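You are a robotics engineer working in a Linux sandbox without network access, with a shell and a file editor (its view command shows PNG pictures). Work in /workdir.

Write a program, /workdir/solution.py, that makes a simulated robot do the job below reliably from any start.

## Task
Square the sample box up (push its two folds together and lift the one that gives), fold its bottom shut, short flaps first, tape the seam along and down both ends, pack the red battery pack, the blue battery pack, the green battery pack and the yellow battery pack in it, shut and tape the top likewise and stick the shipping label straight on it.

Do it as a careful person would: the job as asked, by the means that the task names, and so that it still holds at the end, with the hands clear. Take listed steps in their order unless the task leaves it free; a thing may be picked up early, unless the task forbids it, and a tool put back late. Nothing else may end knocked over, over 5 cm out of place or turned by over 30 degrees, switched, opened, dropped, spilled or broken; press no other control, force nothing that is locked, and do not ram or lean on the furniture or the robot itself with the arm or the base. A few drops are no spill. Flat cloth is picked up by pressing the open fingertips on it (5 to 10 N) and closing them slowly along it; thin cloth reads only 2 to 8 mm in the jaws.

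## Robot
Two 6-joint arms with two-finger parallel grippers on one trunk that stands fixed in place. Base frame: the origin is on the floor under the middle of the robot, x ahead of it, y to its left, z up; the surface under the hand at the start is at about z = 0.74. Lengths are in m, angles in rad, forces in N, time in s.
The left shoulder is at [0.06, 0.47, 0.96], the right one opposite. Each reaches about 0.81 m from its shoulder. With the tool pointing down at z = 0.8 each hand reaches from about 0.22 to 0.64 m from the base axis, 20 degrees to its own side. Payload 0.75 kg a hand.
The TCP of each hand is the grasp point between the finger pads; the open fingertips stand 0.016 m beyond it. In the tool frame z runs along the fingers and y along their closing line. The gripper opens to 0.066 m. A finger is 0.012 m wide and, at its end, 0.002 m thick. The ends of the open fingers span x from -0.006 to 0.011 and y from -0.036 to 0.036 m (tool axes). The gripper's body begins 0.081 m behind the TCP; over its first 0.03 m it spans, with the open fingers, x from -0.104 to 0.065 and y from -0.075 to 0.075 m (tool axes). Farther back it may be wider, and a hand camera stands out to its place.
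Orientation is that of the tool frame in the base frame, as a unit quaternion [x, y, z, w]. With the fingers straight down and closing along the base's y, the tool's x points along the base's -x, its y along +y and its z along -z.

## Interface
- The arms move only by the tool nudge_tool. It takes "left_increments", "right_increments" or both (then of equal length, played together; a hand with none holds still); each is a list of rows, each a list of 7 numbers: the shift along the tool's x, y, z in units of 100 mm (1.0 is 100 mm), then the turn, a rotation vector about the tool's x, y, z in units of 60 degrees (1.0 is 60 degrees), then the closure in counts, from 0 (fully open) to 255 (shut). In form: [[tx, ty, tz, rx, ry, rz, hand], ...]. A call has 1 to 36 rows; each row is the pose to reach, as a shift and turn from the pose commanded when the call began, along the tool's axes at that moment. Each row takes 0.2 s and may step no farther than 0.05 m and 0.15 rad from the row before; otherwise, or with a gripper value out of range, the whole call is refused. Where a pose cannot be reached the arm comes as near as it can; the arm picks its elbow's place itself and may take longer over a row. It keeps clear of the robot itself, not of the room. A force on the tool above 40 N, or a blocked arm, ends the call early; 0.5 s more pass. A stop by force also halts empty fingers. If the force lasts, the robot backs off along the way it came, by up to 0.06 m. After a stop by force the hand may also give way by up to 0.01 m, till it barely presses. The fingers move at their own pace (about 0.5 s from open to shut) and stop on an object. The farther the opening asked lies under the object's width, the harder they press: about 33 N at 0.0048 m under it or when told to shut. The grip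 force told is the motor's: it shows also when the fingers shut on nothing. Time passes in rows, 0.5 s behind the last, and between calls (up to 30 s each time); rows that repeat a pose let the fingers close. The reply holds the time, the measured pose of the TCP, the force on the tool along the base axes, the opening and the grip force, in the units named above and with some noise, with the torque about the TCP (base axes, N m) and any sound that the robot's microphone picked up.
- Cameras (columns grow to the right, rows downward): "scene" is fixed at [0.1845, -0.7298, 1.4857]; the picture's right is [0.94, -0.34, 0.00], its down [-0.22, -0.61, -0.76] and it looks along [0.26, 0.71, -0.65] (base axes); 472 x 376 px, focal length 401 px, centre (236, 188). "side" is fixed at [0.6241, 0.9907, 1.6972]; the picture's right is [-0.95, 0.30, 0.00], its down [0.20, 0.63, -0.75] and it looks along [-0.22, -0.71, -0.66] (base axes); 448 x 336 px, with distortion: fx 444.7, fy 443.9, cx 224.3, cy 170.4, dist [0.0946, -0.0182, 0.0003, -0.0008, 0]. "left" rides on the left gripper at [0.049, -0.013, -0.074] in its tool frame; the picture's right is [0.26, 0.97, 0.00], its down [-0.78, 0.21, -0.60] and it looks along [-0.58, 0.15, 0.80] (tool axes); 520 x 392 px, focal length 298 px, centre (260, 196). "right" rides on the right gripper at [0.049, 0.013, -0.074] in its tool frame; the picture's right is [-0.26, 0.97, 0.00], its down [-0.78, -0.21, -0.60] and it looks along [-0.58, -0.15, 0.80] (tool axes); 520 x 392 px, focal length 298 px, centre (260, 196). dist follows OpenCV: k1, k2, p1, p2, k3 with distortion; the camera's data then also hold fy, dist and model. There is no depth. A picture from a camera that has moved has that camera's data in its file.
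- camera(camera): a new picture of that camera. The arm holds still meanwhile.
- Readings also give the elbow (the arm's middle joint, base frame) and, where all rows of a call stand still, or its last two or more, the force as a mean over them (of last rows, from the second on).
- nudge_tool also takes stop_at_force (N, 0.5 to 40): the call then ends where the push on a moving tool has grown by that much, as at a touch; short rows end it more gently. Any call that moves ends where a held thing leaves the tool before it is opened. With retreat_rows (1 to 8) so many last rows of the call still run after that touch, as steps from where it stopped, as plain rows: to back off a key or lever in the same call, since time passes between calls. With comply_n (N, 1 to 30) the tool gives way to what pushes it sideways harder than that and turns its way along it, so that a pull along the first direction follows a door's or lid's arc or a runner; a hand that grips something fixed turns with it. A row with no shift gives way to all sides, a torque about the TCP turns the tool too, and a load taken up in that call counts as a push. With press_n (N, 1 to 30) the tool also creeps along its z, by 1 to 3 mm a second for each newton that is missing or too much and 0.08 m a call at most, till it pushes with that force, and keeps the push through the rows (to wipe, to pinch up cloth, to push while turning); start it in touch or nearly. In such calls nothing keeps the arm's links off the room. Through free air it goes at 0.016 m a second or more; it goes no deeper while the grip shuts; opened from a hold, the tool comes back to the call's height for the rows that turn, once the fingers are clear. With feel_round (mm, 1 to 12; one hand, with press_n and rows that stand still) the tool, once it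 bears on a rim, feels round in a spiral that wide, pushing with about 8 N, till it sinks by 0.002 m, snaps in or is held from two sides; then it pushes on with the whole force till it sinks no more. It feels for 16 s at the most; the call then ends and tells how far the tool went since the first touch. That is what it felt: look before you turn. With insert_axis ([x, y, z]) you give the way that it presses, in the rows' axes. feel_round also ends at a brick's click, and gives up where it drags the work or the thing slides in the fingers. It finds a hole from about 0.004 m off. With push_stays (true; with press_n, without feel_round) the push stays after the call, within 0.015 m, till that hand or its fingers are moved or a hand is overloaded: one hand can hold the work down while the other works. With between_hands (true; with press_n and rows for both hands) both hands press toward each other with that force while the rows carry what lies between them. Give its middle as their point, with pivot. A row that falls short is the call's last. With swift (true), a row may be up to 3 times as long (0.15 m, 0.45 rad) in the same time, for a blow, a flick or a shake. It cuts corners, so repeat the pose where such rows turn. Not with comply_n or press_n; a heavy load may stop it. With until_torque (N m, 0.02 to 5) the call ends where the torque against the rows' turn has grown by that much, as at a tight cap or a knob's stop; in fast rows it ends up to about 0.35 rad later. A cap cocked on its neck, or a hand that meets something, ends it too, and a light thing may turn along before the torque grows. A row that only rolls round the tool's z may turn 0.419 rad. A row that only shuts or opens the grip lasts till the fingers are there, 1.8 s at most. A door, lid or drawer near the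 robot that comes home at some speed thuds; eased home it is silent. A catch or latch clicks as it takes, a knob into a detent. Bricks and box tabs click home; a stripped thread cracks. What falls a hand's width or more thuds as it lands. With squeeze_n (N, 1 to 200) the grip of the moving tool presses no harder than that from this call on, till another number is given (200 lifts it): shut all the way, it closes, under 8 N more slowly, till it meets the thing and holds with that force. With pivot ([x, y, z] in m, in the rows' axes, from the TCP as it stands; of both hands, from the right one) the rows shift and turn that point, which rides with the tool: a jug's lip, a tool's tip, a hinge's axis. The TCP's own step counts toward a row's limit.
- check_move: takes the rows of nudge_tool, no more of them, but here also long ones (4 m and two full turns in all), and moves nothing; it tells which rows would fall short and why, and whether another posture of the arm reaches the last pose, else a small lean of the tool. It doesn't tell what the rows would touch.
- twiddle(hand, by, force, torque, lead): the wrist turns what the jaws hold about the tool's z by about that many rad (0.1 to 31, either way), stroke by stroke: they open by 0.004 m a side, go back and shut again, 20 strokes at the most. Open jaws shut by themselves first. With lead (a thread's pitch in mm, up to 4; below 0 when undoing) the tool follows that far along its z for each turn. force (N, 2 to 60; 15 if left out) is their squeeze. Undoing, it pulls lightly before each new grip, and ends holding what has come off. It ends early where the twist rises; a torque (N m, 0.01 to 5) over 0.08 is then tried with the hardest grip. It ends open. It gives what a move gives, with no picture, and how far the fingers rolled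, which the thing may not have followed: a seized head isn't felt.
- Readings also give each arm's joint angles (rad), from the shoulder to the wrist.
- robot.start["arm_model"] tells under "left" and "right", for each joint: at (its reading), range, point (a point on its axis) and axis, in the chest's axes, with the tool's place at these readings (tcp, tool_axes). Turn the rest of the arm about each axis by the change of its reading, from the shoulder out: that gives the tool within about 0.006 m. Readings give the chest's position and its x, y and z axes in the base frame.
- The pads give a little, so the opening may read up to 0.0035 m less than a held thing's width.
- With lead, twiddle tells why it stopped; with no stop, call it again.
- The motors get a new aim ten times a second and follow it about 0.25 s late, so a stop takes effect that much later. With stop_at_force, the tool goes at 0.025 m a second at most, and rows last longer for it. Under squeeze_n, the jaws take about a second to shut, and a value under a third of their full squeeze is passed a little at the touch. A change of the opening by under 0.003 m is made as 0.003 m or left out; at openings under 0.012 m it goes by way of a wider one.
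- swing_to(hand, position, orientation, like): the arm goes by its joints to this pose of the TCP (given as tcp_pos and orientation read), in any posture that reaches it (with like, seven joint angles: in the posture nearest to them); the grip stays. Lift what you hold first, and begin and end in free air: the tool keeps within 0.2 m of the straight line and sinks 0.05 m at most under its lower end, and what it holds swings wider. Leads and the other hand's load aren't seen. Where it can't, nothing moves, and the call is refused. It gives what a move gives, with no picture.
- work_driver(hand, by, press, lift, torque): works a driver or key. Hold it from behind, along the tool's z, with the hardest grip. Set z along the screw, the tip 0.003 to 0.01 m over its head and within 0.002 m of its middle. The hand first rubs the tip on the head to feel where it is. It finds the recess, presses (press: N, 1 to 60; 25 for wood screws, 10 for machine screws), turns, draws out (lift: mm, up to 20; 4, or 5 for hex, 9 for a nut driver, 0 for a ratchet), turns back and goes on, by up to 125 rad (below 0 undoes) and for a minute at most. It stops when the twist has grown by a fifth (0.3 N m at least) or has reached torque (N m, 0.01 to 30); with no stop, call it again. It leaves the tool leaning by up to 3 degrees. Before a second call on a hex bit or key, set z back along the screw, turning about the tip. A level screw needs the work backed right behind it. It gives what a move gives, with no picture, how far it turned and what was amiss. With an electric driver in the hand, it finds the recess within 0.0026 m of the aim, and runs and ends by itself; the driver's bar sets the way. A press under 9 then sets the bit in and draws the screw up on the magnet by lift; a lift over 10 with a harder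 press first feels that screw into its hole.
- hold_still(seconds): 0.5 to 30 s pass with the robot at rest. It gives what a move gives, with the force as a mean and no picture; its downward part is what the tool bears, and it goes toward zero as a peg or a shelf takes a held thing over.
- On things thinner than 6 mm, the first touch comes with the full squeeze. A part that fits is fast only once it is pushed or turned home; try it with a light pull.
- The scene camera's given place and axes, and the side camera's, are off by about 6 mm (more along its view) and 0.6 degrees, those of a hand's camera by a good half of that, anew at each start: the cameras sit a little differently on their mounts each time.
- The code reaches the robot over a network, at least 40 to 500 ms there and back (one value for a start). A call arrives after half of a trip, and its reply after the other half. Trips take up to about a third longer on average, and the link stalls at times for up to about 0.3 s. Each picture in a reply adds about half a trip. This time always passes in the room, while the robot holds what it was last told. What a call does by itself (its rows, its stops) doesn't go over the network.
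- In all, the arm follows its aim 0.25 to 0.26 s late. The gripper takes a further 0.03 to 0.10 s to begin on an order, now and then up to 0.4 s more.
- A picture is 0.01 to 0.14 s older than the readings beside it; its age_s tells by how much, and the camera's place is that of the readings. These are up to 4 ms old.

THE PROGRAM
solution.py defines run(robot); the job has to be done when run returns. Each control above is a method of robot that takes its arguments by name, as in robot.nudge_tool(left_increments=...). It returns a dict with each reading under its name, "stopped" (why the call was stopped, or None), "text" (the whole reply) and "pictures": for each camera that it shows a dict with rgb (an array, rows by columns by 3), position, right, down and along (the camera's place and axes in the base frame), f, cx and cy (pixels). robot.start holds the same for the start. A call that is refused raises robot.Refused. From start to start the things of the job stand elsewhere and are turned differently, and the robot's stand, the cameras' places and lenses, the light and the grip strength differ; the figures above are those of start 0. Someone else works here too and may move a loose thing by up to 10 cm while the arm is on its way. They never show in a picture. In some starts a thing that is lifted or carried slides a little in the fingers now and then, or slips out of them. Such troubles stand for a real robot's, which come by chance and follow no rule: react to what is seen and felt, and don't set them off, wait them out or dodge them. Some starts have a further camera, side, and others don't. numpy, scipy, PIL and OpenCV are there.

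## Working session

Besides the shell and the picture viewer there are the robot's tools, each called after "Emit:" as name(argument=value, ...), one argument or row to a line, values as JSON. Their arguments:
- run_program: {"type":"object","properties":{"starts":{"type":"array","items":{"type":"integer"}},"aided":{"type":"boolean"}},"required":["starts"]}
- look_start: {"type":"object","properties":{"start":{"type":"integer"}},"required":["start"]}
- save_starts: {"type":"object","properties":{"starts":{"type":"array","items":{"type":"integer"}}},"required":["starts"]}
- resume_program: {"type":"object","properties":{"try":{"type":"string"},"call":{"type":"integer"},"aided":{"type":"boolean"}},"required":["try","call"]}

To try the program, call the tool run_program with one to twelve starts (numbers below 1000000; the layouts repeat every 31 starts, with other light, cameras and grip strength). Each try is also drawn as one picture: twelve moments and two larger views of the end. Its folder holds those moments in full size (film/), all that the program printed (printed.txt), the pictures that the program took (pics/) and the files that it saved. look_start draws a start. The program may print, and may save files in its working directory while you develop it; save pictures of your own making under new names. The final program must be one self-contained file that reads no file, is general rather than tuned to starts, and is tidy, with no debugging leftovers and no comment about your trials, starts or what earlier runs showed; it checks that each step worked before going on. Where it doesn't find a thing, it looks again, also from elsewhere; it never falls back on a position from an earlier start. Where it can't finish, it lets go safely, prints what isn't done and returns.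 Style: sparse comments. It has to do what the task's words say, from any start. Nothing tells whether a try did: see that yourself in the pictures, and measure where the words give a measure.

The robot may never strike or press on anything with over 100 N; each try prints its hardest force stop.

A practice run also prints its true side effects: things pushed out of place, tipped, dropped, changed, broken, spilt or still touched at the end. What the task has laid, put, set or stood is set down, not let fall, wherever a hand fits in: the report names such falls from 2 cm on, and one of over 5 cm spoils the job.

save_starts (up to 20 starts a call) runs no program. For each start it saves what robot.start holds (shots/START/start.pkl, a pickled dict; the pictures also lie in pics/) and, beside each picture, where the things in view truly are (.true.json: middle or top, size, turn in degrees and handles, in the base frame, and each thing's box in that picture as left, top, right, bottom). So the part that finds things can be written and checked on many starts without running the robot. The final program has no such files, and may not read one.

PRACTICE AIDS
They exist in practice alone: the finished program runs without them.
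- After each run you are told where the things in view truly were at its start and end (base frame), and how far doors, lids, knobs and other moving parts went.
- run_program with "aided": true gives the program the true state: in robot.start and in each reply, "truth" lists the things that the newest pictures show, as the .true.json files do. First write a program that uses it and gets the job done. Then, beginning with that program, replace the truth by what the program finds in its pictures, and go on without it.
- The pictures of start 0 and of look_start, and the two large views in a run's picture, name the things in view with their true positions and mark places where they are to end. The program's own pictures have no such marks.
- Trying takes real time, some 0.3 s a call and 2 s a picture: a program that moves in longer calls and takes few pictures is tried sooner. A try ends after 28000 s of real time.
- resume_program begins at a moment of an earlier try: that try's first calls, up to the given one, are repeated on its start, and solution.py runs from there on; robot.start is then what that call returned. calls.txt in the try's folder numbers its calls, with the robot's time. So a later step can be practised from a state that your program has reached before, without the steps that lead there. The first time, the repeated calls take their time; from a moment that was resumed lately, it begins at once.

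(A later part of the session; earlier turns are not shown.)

```bash
cd /workdir; cat p/a_kin.py p/b_rig.py
```

```text
"""Erects a flat sample box, tapes its bottom, packs four battery packs, tapes its top and labels it."""
from contextlib import suppress
from itertools import combinations, product

import cv2
import numpy as np
from scipy.optimize import least_squares
from scipy.spatial.transform import Rotation as Rot

HANDS = ('left', 'right')
SIDE = {'left': 1, 'right': -1}
OTHER = {'left': 'right', 'right': 'left'}
TABLE = 0.74
OPEN, SHUT = 0, 255
X, Y, Z = np.eye(3)
TIP = np.array([0.003, 0, 0.016])
rad = np.radians


class Trouble(Exception):
    pass


class FellShort(Trouble):
    pass


# ---------------------------------------------------------------- geometry

def unit(v):
    v = np.asarray(v, float)
    return v / np.linalg.norm(v, axis=-1, keepdims=True)


def turn(axis, angle):
    if np.ndim(angle):
        return Rot.from_rotvec(np.outer(angle, axis)).as_matrix()
    return cv2.Rodrigues(np.asarray(axis, float) * angle)[0]


def rotvec(R):
    return Rot.from_matrix(R).as_rotvec()


def pose(p, R=None):
    T = np.eye(4)
    T[:3, 3] = p
    if R is not None:
        T[:3, :3] = R
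    return T


def inv(T):
    return pose(-T[:3, :3].T @ T[:3, 3], T[:3, :3].T)


def apply(T, p):
    return np.asarray(p, float) @ T[:3, :3].T + T[:3, 3]


def shift(T, v):
    return pose(T[:3, 3] + v, T[:3, :3])


def about(p, R):
    return pose(p - R @ p, R)


def frame(z, y):
    z = unit(z)
    y = unit(np.asarray(y, float) - z * np.dot(y, z))
    return np.column_stack([np.cross(y, z), y, z])


def tip(p, z, y, at=TIP):
    """The tool pose that puts the fingertips at p."""
    R = frame(z, y)
    return pose(np.asarray(p) - R @ at, R)


def lean(way, degrees):
    return unit(way) * np.sin(rad(degrees)) - Z * np.cos(rad(degrees))


def flat(x, y, yaw, z=TABLE):
    return pose([x, y, z], turn(Z, yaw))


def plan(T):
    return np.array([T[0, 3], T[1, 3], np.arctan2(T[1, 0], T[0, 0])])


def blend(A, B, t):
    w = rotvec(A[:3, :3].T @ B[:3, :3])
    return pose(A[:3, 3] * (1 - t) + B[:3, 3] * t, A[:3, :3] @ turn(w, t))


def gap(A, B):
    return np.array([np.linalg.norm(A[:3, 3] - B[:3, 3]), np.linalg.norm(rotvec(A[:3, :3].T @ B[:3, :3]))])


def wrap(a, period=2 * np.pi):
    return (a + period / 2) % period - period / 2


def outside(block, points):
    """Signed distance of points from a block, given as its pose and half sizes."""
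    d = np.abs(apply(inv(block[0]), points)) - block[1]
    return np.linalg.norm(np.maximum(d, 0), axis=-1) + np.minimum(d.max(-1), 0)


def camera_pose(picture):
    return pose(picture['position'], frame(picture['along'], picture['down']))


FLIP = pose([0, 0, 0], turn(Z, np.pi))


# ---------------------------------------------------------------- arms

class Arm:
    """Waist, shoulder, elbow and a spherical wrist, with joint offsets, base error and the camera's place."""
    UPPER, CRANK, FORE, HAND = 0.30594, 0.1974, 0.30, 0.1998
    LOW = np.array([-3.054, -1.815, 0.32, -3.054, -1.832, -3.054])
    HIGH = np.array([3.054, 1.2217, 3.106, 3.054, 2.199, 3.054])
    STIFFNESS = np.array([72.0, 330, 220, 60, 65, 15])
    SAG = np.array([0, 0.0235, 0.025, 0.094, 0.07, 0])
    DRAG = np.array([0.0045, 0.0018, 0.006, 0.003, 0.0025, 0.005])
    LOADED_DRAG = np.array([0, 0.015, 0.007, 0.02, 0, 0])
    FINGER = np.array([[0.003, 0.002, 0.009, 0.007], [0.003, 0.007, -0.016, 0.015], [0.003, 0.012, -0.046, 0.022]])
    BODY = np.array([[0, -0.055, -0.087, 0.023], [0, 0.055, -0.087, 0.023], [0, 0, -0.095, 0.035],
                     [0.046, 0, -0.092, 0.025], [-0.05, 0, -0.11, 0.024], [-0.083, 0, -0.115, 0.023],
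                     [0, 0, -0.14, 0.04], [0, 0, -0.2, 0.045]])

    def __init__(self, hand):
        self.sign = -SIDE[hand]
        self.base = np.array([0.06, 0.47 * SIDE[hand], 0.96])
        self.offsets, self.mount, self.eye = np.zeros(6), np.eye(4), np.eye(4)
        self.point, self.free = TIP, 1
        self.carry()

    def carry(self, balls=(), weight=0.0, centre=TIP):
        self.cargo, self.weight, self.centre = np.reshape(balls, (-1, 4)), weight, centre

    def frames(self, q):
        q, s = q.T, self.sign
        R1 = turn(Z, s * q[0])
        elbow = self.base + (R1 @ turn(Y, q[1] + self.CRANK))[..., 2] * self.UPPER
        R3 = R1 @ turn(Y, q[1] + q[2])
        R4 = R3 @ turn(Z, s * q[3])
        return elbow, elbow + R3[..., 2] * self.FORE, R1, R3, R4, R4 @ turn(Y, q[4]) @ turn(Z, s * q[5])

    def fk(self, q):
        _, wrist, *_, R = self.frames(q)
        return pose(wrist + R[:, 2] * self.HAND, R)

    def joints(self, q):
        elbow, wrist, R1, R3, R4, R6 = self.frames(q)
        s = self.sign
        return (np.array([self.base, self.base, elbow, wrist, wrist, wrist]),
                np.array([s * Z, R1[:, 1], R1[:, 1], s * R3[:, 2], R4[:, 1], s * R6[:, 2]]))

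    def levers(self, q, point):
        """How a point on the tool moves with each joint."""
        points, axes = self.joints(q)
        return np.cross(axes, apply(self.fk(q), point) - points)

    def ik(self, T):
        s = self.sign
        w = T[:3, 3] - T[:3, 2] * self.HAND - self.base
        d = np.linalg.norm(w)
        if not 0.05 < d < self.UPPER + self.FORE - 1e-4:
            return []
        a = np.arccos((d * d + self.UPPER ** 2 - self.FORE ** 2) / (2 * d * self.UPPER))
        b = np.arccos((d * d + self.FORE ** 2 - self.UPPER ** 2) / (2 * d * self.FORE))
        yaw, slope = np.arctan2(w[1], w[0]), np.arctan2(np.hypot(w[0], w[1]), w[2])
        shoulder = slope - a - self.CRANK
        M = (turn(Z, yaw) @ turn(Y, slope + b)).T @ T[:3, :3]
        bend = np.arccos(np.clip(M[2, 2], -1, 1))
        return [np.array([s * yaw, shoulder, slope + b - shoulder, s * np.arctan2(k * M[1, 2], k * M[0, 2]),
                          k * bend, s * np.arctan2(k * M[2, 1], -k * M[2, 0])]) for k in (1, -1)]

    @staticmethod
    def nearest(postures, near):
        found = [near + wrap(q - near) for q in postures]
        return min(found, key=lambda q: np.abs(q - near).sum(), default=None)

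    def tool(self, q):
        return self.mount @ self.fk(q + self.offsets)

    def postures(self, T):
        return [wrap(q - self.offsets) for q in self.ik(inv(self.mount) @ T)]

    def margin(self, q):
        return min((q - self.LOW).min(), (self.HIGH - q).min())

    def track(self, q, poses):
        """The postures that lead from q through the poses, or None."""
        out = []
        for T in poses:
            q = self.nearest(self.postures(T), q)
            if q is None or self.margin(q) < 0:
                return None
            out.append(q)
        return np.array(out)

    def moved(self, q, by):
        """The posture with the fingertips moved and the wrist's joints left as they are."""
        q = q.copy()
        goal = apply(self.tool(q), TIP) + by
        for _ in range(6):
            q[:3] += np.linalg.solve(self.levers(q + self.offsets, TIP)[:3].T, goal - apply(self.tool(q), TIP))
        return q

    def lead(self, q, heading, force):
        """How far the command must lie ahead of the soft joints, for weight, friction and a force to be exerted."""
        points, axes = self.joints(q)
        weight = self.levers(q, -0.11 * Z)[:, 2]
        for mass, k in ((0.6, 2), (0.4, 3)):
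            weight[:k] += mass * np.cross(axes, points[k] - points)[:k, 2]
        torque = self.levers(q, self.point) @ force + self.levers(q, self.centre)[:, 2] * self.weight
        return weight * self.SAG + heading * (self.DRAG + np.abs(weight) * self.LOADED_DRAG) + torque / self.STIFFNESS

    def balls(self, Q, width, fingers=True):
        """Centres and radii of balls that cover the arm and its load, for each posture."""
        elbow, wrist, *_, R = self.frames(np.atleast_2d(Q) + self.offsets)
        finger = self.FINGER + [0, width / 2, 0, 0]
        hand = np.vstack([finger, finger * [1, -1, 1, 1], self.cargo, self.BODY]) if fingers else self.BODY
        t = np.linspace(0, 0.8, 5)[:, None]
        centres = np.concatenate([wrist[:, None] + (hand[:, :3] + Z * self.HAND) @ R.transpose(0, 2, 1),
                                  elbow[:, None] + (wrist - elbow)[:, None] * t], 1)
        return apply(self.mount, centres), np.r_[hand[:, 3], np.full(5, 0.042)]


class Rig:
    """Both arms, commanded in calibrated base coordinates, with a force that the fingertips are to exert."""

    def __init__(self, robot):
        self.robot = robot
        self.arm = {h: Arm(h) for h in HANDS}
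        self.q, self.width = {}, {}
        self.take(robot.start)
        self.sent, self.goal, self.trim, self.heading, self.push = {}, {}, {}, {}, {}
        self.grip = {h: OPEN for h in HANDS}
        self.blocks = {'platform': [(pose([0, 0, 0.44]), [0.185, 0.6, 0.405])],
                       'back row': [(pose([0.98, 0, 0.74]), [0.3, 1.0, 0.09]), (pose([1.03, 0, 0.74]), [0.3, 1.0, 0.3])]}
        self.lens = {}
        for h, arm in self.arm.items():
            self.lens[h] = arm.eye = inv(arm.fk(self.q[h])) @ camera_pose(robot.start['pictures'][h])
        self.floor = 0.86
        self.random = np.random.default_rng(0)
        self.adrift = set()
        for h in HANDS:
            self.restart(h, self.q[h])

    def restart(self, h, q):
        self.sent[h] = self.goal[h] = q
        self.trim[h], self.heading[h], self.push[h] = np.zeros(6), np.zeros(6), np.zeros(3)

    def take(self, reply):
        self.last = reply
        for h, arm in self.arm.items():
            rough = np.delete(reply[h + '_joint angles'], 2)
            T = pose(reply[h + '_tcp_pos'], Rot.from_quat(reply[h + '_orientation']).as_matrix())
            q = arm.nearest(arm.ik(T), rough)
            self.q[h] = q if q is not None and np.abs(q - rough).max() < 0.01 else rough
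            self.width[h] = reply[h + '_width']

    def now(self, h):
        return self.arm[h].tool(self.q[h])

    def aim(self, h):
        return self.arm[h].tool(self.goal[h])

    def miss(self, h):
        point = self.arm[h].point
        return apply(self.now(h), point) - apply(self.aim(h), point)

    def force(self, h):
        return np.array(self.last[h + '_wrist_force'])

    def commands(self, h, track, pushes):
        """The postures to command so that the soft joints follow the track."""
        out = [self.sent[h]]
        for q, push in zip(track, pushes):
            self.heading[h] = np.clip(self.heading[h] + (q - self.goal[h]) / 0.006, -1, 1)
            self.goal[h], self.push[h] = q, push
            out.append(q + self.trim[h] + self.arm[h].lead(q, self.heading[h], push))
        return np.array(out)

    def play(self, tracks, grips=None, pushes=None):
        """Runs joint tracks of equal length."""
        self.grip.update(grips or {})
        commands = {h: self.commands(h, track, pushes[h] if pushes else [self.push[h]] * len(track))
                    for h, track in tracks.items()}
        sizes = np.max([[gap(self.arm[h].fk(a), self.arm[h].fk(b)) / [0.046, 0.14] for a, b in zip(Q, Q[1:])]
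                        for h, Q in commands.items()], (0, 2))
        times = [(k, (i + 1) / n) for k, n in enumerate(sizes.astype(int) + 1) for i in range(n)]
        for first in range(0, len(times), 36):
            rows = {}
            for h, Q in commands.items():
                back, rows[h] = inv(self.arm[h].fk(self.sent[h])), []
                for k, t in times[first:first + 36]:
                    self.sent[h] = Q[k] * (1 - t) + Q[k + 1] * t
                    D = back @ self.arm[h].fk(self.sent[h])
                    rows[h].append(np.r_[D[:3, 3] * 10, rotvec(D[:3, :3]) * 3 / np.pi, self.grip[h]].tolist())
            self.call('nudge_tool', tracks, **{h + '_increments': rows[h] for h in rows})

    def call(self, control, hands, **arguments):
        """After a call that ends early, the commanded pose is known only roughly until the arm has swung."""
        try:
            self.take(getattr(self.robot, control)(**arguments))
            if self.last['stopped']:
                raise Trouble(self.last['stopped'])
            if 'out of reach' in self.last['text']:
                raise FellShort('a pose was out of reach')
        except (Trouble, self.robot.Refused) as cause:
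            for h in hands:
                self.restart(h, self.q[h])
                self.adrift.add(h)
            raise cause if isinstance(cause, Trouble) else Trouble(str(cause))

    def follow(self, paths, step=0.02, swing=0.08, rest=0):
        """Moves in straight lines through stations, each a pose or a (pose, force); both hands keep in step."""
        legs = {h: [(self.aim(h), self.push[h])] + [S if isinstance(S, tuple) else (S, np.zeros(3))
                                                    for S in (P if isinstance(P, list) else [P])]
                for h, P in paths.items()}
        poses, pushes = {h: [] for h in legs}, {h: [] for h in legs}
        for k in range(1, len(next(iter(legs.values())))):
            sizes = [(*gap(P[k - 1][0], P[k][0]), np.linalg.norm(P[k][1] - P[k - 1][1])) for P in legs.values()]
            n = max(1, int(np.ceil((np.array(sizes) / [step, swing, 3.0]).max() - 1e-6)))
            for (h, P), t in product(legs.items(), np.arange(1, n + 1) / n):
                poses[h].append(blend(P[k - 1][0], P[k][0], t))
                pushes[h].append(P[k - 1][1] * (1 - t) + P[k][1] * t)
        tracks = {h: self.arm[h].track(self.goal[h], P + P[-1:] * rest) for h, P in poses.items()}
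        for h, track in tracks.items():
            if track is None:
                raise Trouble('the %s hand cannot reach %s' % (h, poses[h][-1][:3, 3].round(2)))
        self.play(tracks, None, {h: F + F[-1:] * rest for h, F in pushes.items()})

    def sweep(self, h, *postures, grip=None, step=0.035):
        """Moves along straight lines in joint space."""
        arm, track = self.arm[h], [self.goal[h]]
        for q in postures:
            fine = np.linspace(track[-1], q, 9)
            sizes = [gap(arm.fk(a), arm.fk(b)) / [step, step * 3.3] for a, b in zip(fine, fine[1:])]
            n = max(1, int(np.ceil(8 * max(np.max(sizes), np.abs(fine[1] - fine[0]).max() / 0.16))))
            track += list(np.linspace(track[-1], q, n + 1)[1:])
        self.trim[h], self.push[h] = self.trim[h] * 0.5, np.zeros(3)
        self.play({h: track[1:]}, None if grip is None else {h: grip})

    def settle(self, *hands, tries=3, near=0.0012):
        """Trims the command until the readings agree with the goal."""
        for _ in range(tries):
            off = [h for h in hands if (gap(self.now(h), self.aim(h)) > [near, near * 10]).any()]
            if not off:
                break
            for h in off:
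                self.trim[h] = np.clip(self.trim[h] + 0.8 * (self.goal[h] - self.q[h]), -0.06, 0.06)
            self.play({h: [self.goal[h]] for h in off})

    def steer(self, h, free):
        """Trims away the error of the working point, except along the way in which it presses."""
        arm, e = self.arm[h], -self.miss(h)
        w = rotvec(self.aim(h)[:3, :3] @ self.now(h)[:3, :3].T)
        q = self.goal[h] + arm.offsets
        J = np.vstack([arm.levers(q, arm.point).T, 0.15 * arm.joints(q)[1].T])
        step = np.linalg.solve(J.T @ J + 1e-4 * np.eye(6), J.T @ np.r_[e - free * (e @ free), w * 0.15])
        self.trim[h] = np.clip(self.trim[h] + 0.7 * step, -0.06, 0.06)

    def wait(self, seconds):
        self.take(self.robot.hold_still(seconds=float(seconds)))

    def jaws(self, h, count):
        self.play({h: [self.goal[h]] * 2}, {h: count})

    def room(self, h, Q, floor=None, fingers=True, skip=()):
        """The least distance from things and from the other arm, for each posture."""
        centres, radii = self.arm[h].balls(Q, self.width[h], fingers)
        d = centres[..., 2] - (self.floor if floor is None else floor)
        for name, blocks in self.blocks.items():
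            for block in blocks * (name not in skip):
                d = np.minimum(d, outside(block, centres))
        if OTHER[h] not in skip:
            others, sizes = self.arm[OTHER[h]].balls(self.goal[OTHER[h]], self.width[OTHER[h]])
            d = np.minimum(d, (np.linalg.norm(centres[:, :, None] - others[0], axis=-1) - sizes).min(-1) - 0.005)
        return (d - radii).min(1)

    def route(self, h, q):
        """The shortest clear way found through a few random postures."""
        arm, start = self.arm[h], self.goal[h]
        ends = self.room(h, [start, q])

        def clear(way):
            Q = np.vstack([np.linspace(a, b, int(np.abs(b - a).max() / 0.04) + 2) for a, b in zip(way, way[1:])])
            need = np.min([end - 0.002 + 0.06 * np.abs(Q - e).max(1) for end, e in zip(ends, (start, q))], 0)
            return (self.room(h, Q) >= np.minimum(need, 0.025)).all()

        def between(t, spread):
            noise = self.random.normal(size=6) * [0.5, 0.5, 0.5, 1, 1, 0.7] - [0.4, 0.5, 0, 0, 0, 0]
            return np.clip(start + (q - start) * t + noise * spread, arm.LOW + 0.05, arm.HIGH - 0.05)

        if clear([start, q]):
            return [q]
        for spread in (0.3, 0.6, 1.0, 1.5):
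            ways = [[start, between(self.random.random(), spread), q] for _ in range(120)]
            ways += [[start, between(0.1, spread), between(0.9, spread), q] for _ in range(240)]
            for way in sorted(ways, key=lambda w: np.linalg.norm(np.diff(w, axis=0), axis=1).sum()):
                if self.room(h, way[1:-1]).min() > 0.015 and clear(way):
                    return way[1:]
        raise Trouble('there is no clear way for the %s hand' % h)

    def go(self, h, q, grip=None, step=0.035):
        """Moves through free air, by swinging the joints where the wrist does not follow."""
        with suppress(FellShort):
            self.sweep(h, *self.route(h, q), grip=grip, step=step)
        if np.abs(self.q[h] - q).max() > 0.3:
            self.restart(h, self.q[h])
            self.adrift.add(h)
        if h in self.adrift:
            for via in self.route(h, q):
                T = self.arm[h].fk(via)
                self.call('swing_to', [h], hand=h, position=T[:3, 3].tolist(), like=np.insert(via, 2, 0).tolist(),
                          orientation=Rot.from_matrix(T[:3, :3]).as_quat().tolist())
                self.restart(h, via)
            self.adrift.remove(h)

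    def choose(self, h, paths, costs=None, skip=()):
        """Of several paths, each starting in free air: the index of the easiest, its first posture and its cost."""
        arm, found = self.arm[h], []
        for k, path in enumerate(paths):
            path = path[:1] + [blend(A, B, t) for A, B in zip(path, path[1:])
                               for t in np.linspace(0, 1, 2 + int(gap(A, B)[1] / 0.5))[1:]]
            for q in arm.postures(path[0]):
                Q = arm.track(q, path)
                if Q is None:
                    continue
                air = self.room(h, Q[0], skip=[name for name in skip if name in HANDS])[0]
                body = min(self.room(h, Q, TABLE + 0.01, False, skip).min(),
                           self.room(h, Q, 0, True, {*self.blocks} - {'label'} | {*skip, *HANDS}).min())
                cost = np.abs(q - self.goal[h]) @ [0.2, 0.2, 0.2, 0.3, 0.2, 0.15] + 0.3 * np.abs(Q[:, 3]).max()
                cost += 10 * max(0, 0.25 - arm.margin(Q)) + 5 * max(0, 0.35 - np.abs(Q[:, 4]).min())
                cost += 200 * max(0, 0.012 - min(air, body)) + 0.3 * np.abs(np.diff(Q[:, 3], prepend=q[3])).max()
                if min(air, body) > -0.004:
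                    found.append((k, q, cost + (0 if costs is None else costs[k])))
        if not found:
            raise Trouble('the %s hand cannot get to its work' % h)
        return min(found, key=lambda e: e[2])

    def enter(self, h, paths, grip=None, costs=None, skip=()):
        k, q, _ = self.choose(h, paths, costs, skip)
        self.go(h, q, grip)
        return k

    def park(self, h):
        self.go(h, np.array([0.35, -0.35, 1.75, 0, 1.65, 0.35]), OPEN)

    def shoot(self, h):
        """A picture with the fingers and the other arm masked out, and the posture that it was taken in."""
        arm, other = self.arm[h], OTHER[h]
        self.play({h: [self.goal[h]] * 3})
        picture = self.robot.camera(camera=h)['pictures'][h]
        q = arm.nearest(arm.ik(camera_pose(picture) @ inv(self.lens[h])), self.q[h])
        q = self.q[h] if q is None or np.abs(q - self.q[h]).max() > 0.05 else q
        view = View(picture, arm.tool(q) @ arm.eye)
        if self.grip[h] == OPEN:
            view.free *= arm.free
        centres, radii = self.arm[other].balls(self.q[other], self.width[other])
        depths = apply(inv(view.place), centres[0])[:, 2]
        for uv, radius, depth in zip(view.project(centres[0]), radii, depths):
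            if depth > 0.05:
                cv2.circle(view.free, tuple(map(int, uv)), int((radius + 0.01) / depth * view.f), 0, -1)
        return view, q

    def look(self, h, target, way=None, far=0.28):
        """A view of the target from a place that is easy to reach, if possible along the given way."""
        arm, paths, costs = self.arm[h], [], []
        sight = arm.eye[:3, :3] @ unit([0, -0.15, 1])
        for heading, pitch, more in product(np.arange(18) * np.pi / 9, (-20, -5, 10), (0, 0.06)):
            R = turn(Z, heading) @ frame(lean(X, pitch), Y)
            paths.append([pose(target - R @ (sight * (far + more) + arm.eye[:3, 3]), R)])
            costs.append(3 * more + (0.01 * pitch if way is None else 3 * np.linalg.norm(R @ sight - unit(way))))
        self.enter(h, paths, OPEN, costs)
        return self.shoot(h)[0]
```

```bash
cd /workdir; cat p/c_see.py
```

```text
# ---------------------------------------------------------------- pictures

def sample(image, uv):
    shape = uv.shape[:-1]
    uv = uv.reshape(-1, 2).astype(np.float32)
    grid = np.pad(uv, ((0, -len(uv) % 512 or 512), (0, 0))).reshape(-1, 512, 2)
    values = cv2.remap(image, grid, None, cv2.INTER_LINEAR, borderValue=0)
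    return values.reshape(-1, *image.shape[2:])[:len(uv)].reshape(shape + image.shape[2:])


def strokes(lines, spacing=0.005):
    """Points along straight lines, and their directions."""
    points, ways = [], []
    for a, b in np.asarray(lines, float):
        n = max(2, int(np.linalg.norm(b - a) / spacing))
        points.append(a + np.outer((np.arange(n) + 0.5) / n, b - a))
        ways.append(np.tile(unit(b - a), (n, 1)))
    return np.vstack(points), np.vstack(ways)


class View:
    def __init__(self, picture, place):
        self.picture, self.rgb = picture, np.asarray(picture['rgb'], np.uint8)
        self.f, self.middle = picture['f'], np.array([picture['cx'], picture['cy']]) - 0.5
        self.place = place
        self.free = np.ones(self.rgb.shape[:2], np.float32)
        self.free[[0, -1]] = self.free[:, [0, -1]] = 0
        self.reliefs = {}
        tone = np.log(cv2.GaussianBlur(self.rgb.astype(np.float32), (0, 0), 0.7) + 12)
        self.tone = tone - 0.45 * tone.mean(2, keepdims=True)

    def project(self, points):
        p = apply(inv(self.place), points)
        return p[..., :2] / np.maximum(p[..., 2:], 0.01) * self.f + self.middle

    def rays(self, uv):
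        return unit(np.c_[(uv - self.middle) / self.f, np.ones(len(uv))]) @ self.place[:3, :3].T

    def ground(self, uv, height):
        rays = self.rays(uv)
        return self.place[:3, 3] + rays * ((height - self.place[2, 3]) / np.minimum(rays[:, 2], -1e-3))[:, None]

    def shows(self, points):
        return sample(self.free, self.project(points)) > 0.99

    def relief(self, blur):
        """Edge strength for six directions of the edge's normal."""
        if blur not in self.reliefs:
            dx, dy = (cv2.Sobel(self.tone, -1, *k) / 4 for k in ((1, 0), (0, 1)))
            self.reliefs[blur] = []
            for a in np.arange(6) * np.pi / 6:
                across, along = (np.linalg.norm(dx * np.cos(b) + dy * np.sin(b), axis=2) for b in (a, a + np.pi / 2))
                layer = (np.clip((across - along - 0.02) / 0.1, 0, 1) * self.free).astype(np.float32)
                self.reliefs[blur].append(cv2.GaussianBlur(cv2.dilate(layer, np.ones((blur, blur))), (0, 0), blur / 2))
        return self.reliefs[blur]

    def support(self, model, x, offsets, blur):
        """How well the edges in the picture bear the model out, for each of several shifts."""
        points, ways = model.lines(x)
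        k = np.flatnonzero(model.visible(x, points, self))
        normal = self.normals(points[k], ways[k])[1]
        bins = np.round(np.arctan2(normal[:, 1], normal[:, 0]) * 6 / np.pi).astype(int) % 6
        score = np.zeros(len(offsets))
        for b in set(bins):
            uv = self.project(points[k][bins == b] + offsets[:, None])
            score += (sample(self.relief(blur)[b], uv) - 0.25 * sample(self.free, uv)).sum(1)
        return score

    def normals(self, points, ways):
        uv = self.project(points)
        along = unit(self.project(points + 1e-3 * ways) - uv + 1e-9)
        return uv, along[..., ::-1] * [-1, 1]

    def edges(self, points, ways, reach):
        """For points on lines: the nearest strong edge across the line, the line's normal and the edge's weight."""
        uv, normal = self.normals(points, ways)
        s = np.arange(-reach - 1.5, reach + 1.6, 0.5)
        across = uv[:, None] + normal[:, None] * s[:, None]
        profile = sum(sample(self.tone, across + k * normal[:, None, ::-1] * [1, -1]) for k in (-1.5, 0, 1.5)) / 3
        slope = np.linalg.norm(profile[:, 4:] - profile[:, :-4], axis=-1)
        slope[sample(self.free, across).min(1) < 0.99] = 0
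        left, here, right, s = slope[:, :-2], slope[:, 1:-1], slope[:, 2:], s[3:-3]
        merit = np.sqrt(here) * np.exp(-0.5 * (s / reach) ** 2) * (here > left) * (here >= right)
        k = np.arange(len(uv)), merit.argmax(1)
        fine = 0.25 * (right[k] - left[k]) / np.maximum(2 * here[k] - left[k] - right[k], 1e-6)
        weight = np.clip((here[k] - 0.03) / 0.09, 0, 1) * (merit[k] > 0)
        return uv + normal * (s[k[1]] + np.clip(fine, -0.5, 0.5))[:, None], normal, weight


def snap(views, model, x, spread, reaches=(5, 3, 2, 2)):
    """Fits the parameters of a model to the edges in the views; also gives the share of its lines that were found."""
    guess = x = np.array(x, float)
    for reach in reaches:
        points, ways = model.lines(x)
        found = []
        for view in views:
            k = np.flatnonzero(model.visible(x, points, view) & view.shows(points))
            if len(k):
                found.append((view, k, *view.edges(points[k], ways[k], reach)))
        if sum(len(e[1]) for e in found) < 12:
            return x, 0.0

        def misses(x):
            points = model.lines(x)[0]
            return np.concatenate([((v.project(points[k]) - uv) * n).sum(1) for v, k, uv, n, _ in found])

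        weight = np.concatenate([e[4] for e in found])
        for _ in range(4):
            e = misses(x)
            J = np.column_stack([(misses(x + d) - e) / 0.01 for d in np.diag(spread) * 0.01])
            w = weight / (1 + (e / (0.3 * reach)) ** 2) / reach
            x = x - spread * np.linalg.solve(J.T * w @ J + np.eye(len(x)), J.T * w @ e + (x - guess) / spread)
    return x, float(np.mean(weight * (np.abs(misses(x)) < 1)))


def search(views, model, x, span, twist):
    """Fits a model whose place on the table is known only roughly."""
    x = np.array(x, float)
    step = 0.004 if span < 0.05 else 0.008
    offsets = np.array(list(product(*[np.arange(-span, span + 1e-6, step)] * 2, [0])))
    turns = np.arange(-twist, twist + 1e-6, step * 8)
    score = np.array([sum(v.support(model, x + np.eye(len(x))[2] * a, offsets, 3 if span < 0.05 else 6) for v in views)
                      for a in turns])
    fits = []
    for _ in range(3):
        i, j = np.unravel_index(score.argmax(), score.shape)
        fits.append(snap(views, model, x + np.r_[offsets[j, :2], turns[i], np.zeros(len(x) - 3)], model.spread,
                         (7, 5, 3, 2, 2)))
        score[np.ix_(np.abs(turns - turns[i]) < 0.07, np.linalg.norm(offsets - offsets[j], axis=1) < 0.009)] = -1e9
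    return max(fits, key=lambda fit: fit[1])


def ground_map(height, step):
    x, y = np.meshgrid(np.arange(0.15, 0.8, step), np.arange(-0.85, 0.6, step), indexing='ij')
    return np.stack([x, y, np.full_like(x, height)], -1)


def shade(rgb, name):
    r, g, b = np.moveaxis(np.log(cv2.GaussianBlur(rgb.astype(np.float32), (0, 0), 0.8) + 6), -1, 0)
    rg, gb = r - g, g - b
    brown = (rg > 0.12) & (rg < 0.5) & (gb > 0.12) & (gb < 0.66) & (r > 3.7)
    if name == 'card':
        return brown * np.clip((r - np.median(r[brown]) if brown.any() else 0) * 1.5 + 0.5, 0, 1)
    return {'red': (rg > 0.58) & (gb < 0.3), 'blue': (rg < -0.22) & (gb < -0.24), 'green': (rg < -0.22) & (gb > 0.15),
            'yellow': (gb > 0.85) & (rg < 0.42) & (gb > 2.6 * rg), 'brown': brown,
            'white': (np.abs(rg - 0.03) < 0.12) & (np.abs(gb - 0.06) < 0.14) & (g > 4.95)}[name]


def top_view(views, name, height, step):
    """How much of a shade the views show at each place of a level plane, and whether any of them shows it."""
    grid = ground_map(height, step)
    total, count = np.zeros((2, *grid.shape[:2]), np.float32)
    for view in views:
        uv = view.project(grid)
        rays = grid - view.place[:3, 3]
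        weight = sample(view.free, uv) * (unit(rays)[..., 2] ** 4 * (rays[..., 2] < 0))
        total += weight * sample(shade(view.rgb, name).astype(np.float32), uv)
        count += weight
    return grid, total / np.maximum(count, 1e-6), count > 0.02


def spots(views, model, x, span, step=0.003):
    """The two places near x where the model's shape shows best in its shade."""
    grid, field, seen = top_view(views, model.shade, TABLE + model.height, step)
    field = np.where(seen, field, 0.3 if model.shade == 'card' else 0).astype(np.float32)
    n = int(model.radius / step) + 6
    local = np.stack(np.meshgrid(*[np.arange(-n, n + 1) * step] * 2, indexing='ij'), -1)
    turns, scores, found = x[2] + np.arange(-model.twist, model.twist, 0.07), [], []
    for a in turns:
        inside = model.shape(local @ turn(Z, a)[:2, :2]).astype(np.float32)
        ring = cv2.dilate(inside, np.ones((9, 9))) - inside
        scores.append(cv2.filter2D(field, -1, inside / inside.sum() - ring / ring.sum(), borderType=cv2.BORDER_CONSTANT))
    score = np.where(np.linalg.norm(grid[..., :2] - x[:2], axis=-1) < span, np.max(scores, 0), -1)
    for _ in range(2):
        k = np.unravel_index(score.argmax(), score.shape)
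        found.append(np.r_[grid[k][:2], turns[np.argmax([layer[k] for layer in scores])], x[3:]])
        score[np.linalg.norm(grid - grid[k], axis=-1) < 0.04] = -1
    return found


# ---------------------------------------------------------------- things

def hidden(points, eye, blocks):
    behind = np.zeros(len(points), bool)
    for T, half in blocks:
        p = apply(inv(T), points)
        d = apply(inv(T), eye) - p + 1e-9
        t = (np.multiply.outer([[-1], [1]], np.maximum(np.asarray(half) - 2e-4, 0)) - p) / d
        behind |= t.min(0).max(1).clip(1e-4) < t.max(0).min(1).clip(None, 1)
    return behind


class Solid:
    """A thing made of blocks, outlined by their silhouettes. Parameters: x, y, yaw and an error of height."""
    spread = np.array([0.01, 0.01, 0.1, 0.001])
    shade, enough, rims = None, 0.5, {}

    @classmethod
    def rim(cls, half):
        key = tuple(half)
        if key not in cls.rims:
            rows = []
            for k, s, t in product(range(3), (1, -1), (1, -1)):
                way, a, b = np.roll(np.eye(3), -k, 0) * [[1], [s], [t]]
                if half[k] > 0.004:
                    points, ways = strokes([[(a + b - way) * half, (a + b + way) * half]], 0.007)
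                    rows.append(np.stack([points, ways, ways * 0 + a, ways * 0 + b]))
            cls.rims[key] = np.concatenate(rows, 1)
        return cls.rims[key]

    def outline(self, x):
        parts = [self.rim(half) @ T[:3, :3].T + np.outer([1, 0, 0, 0], T[:3, 3])[:, None] for T, half in self.blocks(x)]
        return np.concatenate(parts, 1)

    def lines(self, x):
        return self.outline(x)[:2]

    def visible(self, x, points, view):
        eye = view.place[:3, 3]
        facing = (self.outline(x)[2:] * (eye - points)).sum(-1) > 0
        return (facing[0] != facing[1]) & ~hidden(points, eye, self.blocks(x))

    def bulk(self, x):
        return self.blocks(x)

    def likeness(self, views, x):
        return 1.0

    def refine(self, views, x):
        x, share = search(views, self, x, 0.012, 0.065)
        return x, share * self.likeness(views, x)

    def fit(self, views, x, span):
        """The parameters, and a score up to 1."""
        if span < 0.02:
            return self.refine(views, x)
        guesses = spots(views, self, x, span) if self.shade else [search(views, self, x, min(span, 0.12), 0.4)[0]]
        return max((self.refine(views, guess) for guess in guesses), key=lambda fit: fit[1])


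class Slab(Solid):
    """A level block of one shade whose top is at the given height."""
    twist = np.pi / 2

    def __init__(self, shade, size, height):
        self.shade, self.half, self.height = shade, np.array(size) / 2, height
        self.radius = np.linalg.norm(self.half)

    def shape(self, p):
        return (np.abs(p) < self.half[:2]).all(-1)

    def place(self, x):
        return flat(*x[:3], TABLE + self.height - self.half[2] + x[3])

    def blocks(self, x):
        return [(self.place(x), self.half)]

    def likeness(self, views, x):
        """Whether the top shows enough of the shade."""
        points = apply(self.place(x), np.array(list(product(*[np.linspace(-0.9, 0.9, 9)] * 2, [1]))) * self.half)
        shown = np.concatenate([sample(shade(v.rgb, self.shade).astype(np.float32), v.project(points))[v.shows(points)]
                                for v in views])
        return min(1.0, shown.sum() / max(len(shown), 20) / 0.45)


class Pack(Slab):
    THICK = 0.02

    def __init__(self, colour, height=THICK):
        super().__init__(colour, (0.108, 0.051, self.THICK), height)


class Label(Slab):
    """The label on its feeder, with its near end overhanging."""
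    twist = rad(50)

    def __init__(self, height=0.075):
        super().__init__('white', (0.114, 0.076, 0.0005), height)

    def bulk(self, x):
        return self.blocks(x) + [(flat(*x[:3]) @ pose([0.026, 0, 0.0375]), (0.059, 0.06, 0.0375))]


class Carton(Solid):
    """The box on its side, on its end or upright. Further parameters: the skew, and the angles of the flaps at one
    end, inward from straight: the long ones at +y and -y, the short ones at +x and -x."""
    LONG, WIDE, BOARD, FLAP = 0.11, 0.075, 0.0036, 0.075
    RIM, LOW_RIM = 0.0455, 0.0418
    spread = np.array([0.01, 0.01, 0.1, 0.001, 0.03, 0.1, 0.1, 0.1, 0.1])
    enough = 0.3

    def __init__(self, stance, other_end=0):
        self.stance, self.other_end = stance, rad(other_end)

    def place(self, x):
        height, R = {'side': (self.BOARD + self.WIDE * np.cos(x[4]), turn(X, np.pi / 2)),
                     'end': (self.BOARD + self.LONG, turn(Y, -np.pi / 2)),
                     'upright': (self.RIM + (self.BOARD / 2 if self.other_end else self.FLAP), None)}[self.stance]
        return flat(*x[:3], TABLE + x[3] + height) @ pose([0, 0, 0], R)

    def blocks(self, x):
        B, out, t = self.place(x), [], self.BOARD / 2
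        side = np.array([np.sin(x[4]), np.cos(x[4]), 0])
        across = np.cross(side, Z)
        walls = [(k * side * self.WIDE, k * Y, self.LONG, self.RIM) for k in (1, -1)]
        walls += [(k * X * self.LONG, k * across, self.WIDE, self.LOW_RIM) for k in (1, -1)]
        for (middle, normal, half, rim), angle in zip(walls, np.minimum(x[5:], rad(93))):
            W = B @ pose(middle + normal * t, frame(Z, normal))
            out.append((W, (half, t, rim)))
            for end, a in ((1, angle), (-1, self.other_end)):
                hinge = W @ pose(end * rim * Z, turn(X, end * a))
                out.append((hinge @ pose(end * Z * self.FLAP / 2), (half - 0.002, t, self.FLAP / 2)))
        return out

    def bulk(self, x):
        return self.blocks(x) + [(self.place(x), (self.LONG, self.WIDE * np.cos(x[4]), 0.02))]

    def refine(self, views, x):
        x = super().refine(views, x)[0]
        for k in range(4, 9):
            trials = x + np.outer(np.arange(-12, 13) * (0.025 if k == 4 else 0.07), np.eye(9)[k])
            x = max(trials, key=lambda t: sum(v.support(self, t, np.zeros((1, 3)), 3)[0] for v in views)
                    - 5 * abs(t[k] - x[k]))
        return snap(views, self, x, self.spread)


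class FlatCarton(Carton):
    spread = np.r_[Solid.spread, [0.002] * 5]
    shade, height, radius, twist = 'card', 0.011, 0.23, rad(60)
    REST = 0, rad(88), 0, 0, 0, 0

    def __init__(self):
        super().__init__('side')

    def shape(self, p):
        return (np.abs(p) < [0.185, 0.12]).all(-1)

    def bulk(self, x):
        return [(flat(*x[:3], TABLE + 0.006), (0.187, 0.121, 0.006))]

    def refine(self, views, x):
        return Solid.refine(self, views, x)


class Gun(Solid):
    """The tape gun on its side: the head at +x, the roll on top."""
    ROLL, ROLLER = np.array([0.037, 0.0095, 0.029]), np.array([0.1425, -0.0505, 0.029])
    HANDLE = pose([-0.0893, -0.017, 0.029]), (0.0642, 0.0095, 0.0175)
    CIRCLES = (0.054, 0.053), (0.054, 0.005), (0.037, 0.055)
    BALLS = np.array([[*ROLL, 0.058], [0.12, -0.03, 0.029, 0.04], [-0.09, -0.017, 0.029, 0.022],
                      [-0.135, -0.017, 0.029, 0.022]])
    shade, height, radius, twist = 'red', 0.05, 0.17, np.pi

    def shape(self, p):
        handle = (np.abs(p - self.HANDLE[0][:2, 3]) < self.HANDLE[1][:2]).all(-1)
        return handle | (np.linalg.norm(p - self.ROLL[:2], axis=-1) < 0.037)

    def place(self, x):
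        return flat(*x[:3], TABLE + x[3])

    def blocks(self, x):
        return [(self.place(x) @ self.HANDLE[0], self.HANDLE[1])]

    def bulk(self, x):
        return self.blocks(x) + [(self.place(x) @ pose([0.07, 0, 0.029]), (0.09, 0.066, 0.029))]

    def outline(self, x):
        a = np.arange(60) * np.pi / 30
        out = np.c_[np.cos(a), np.sin(a), 0 * a]
        rings = [np.stack([np.r_[self.ROLL[:2], z] + r * out, np.cross(Z, out), out * (r > 0.05) - Z * (r < 0.05),
                           0 * out + Z * np.sign(z - 0.029)]) for r, z in self.CIRCLES]
        T = self.place(x)
        rings = np.concatenate(rings, 1) @ T[:3, :3].T + np.outer([1, 0, 0, 0], T[:3, 3])[:, None]
        return np.concatenate([super().outline(x), rings], 1)

    def visible(self, x, points, view):
        core = [(self.place(x) @ pose(self.ROLL, turn(Z, a)), (0.0375, 0.0375, 0.024)) for a in (0, 0.52, 1.05)]
        return super().visible(x, points, view) & ~hidden(points, view.place[:3, 3], core)


class HeldGun(Gun):
    """The gun as it may have shifted and turned in the fingers."""
    PINCH = np.array([-0.03, -0.017, 0.0065])
    GRIPPED = inv(tip(PINCH, lean(X, 44), -Y))
    spread = np.array([0.004, 0.0005, 0.003, 0.01, 0.06, 0.01])

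    def __init__(self, expected):
        self.expected = expected

    def place(self, x):
        return self.expected @ shift(about(self.PINCH + [-0.011, 0, 0.012], turn(x[3:], 1)), x[:3])
```

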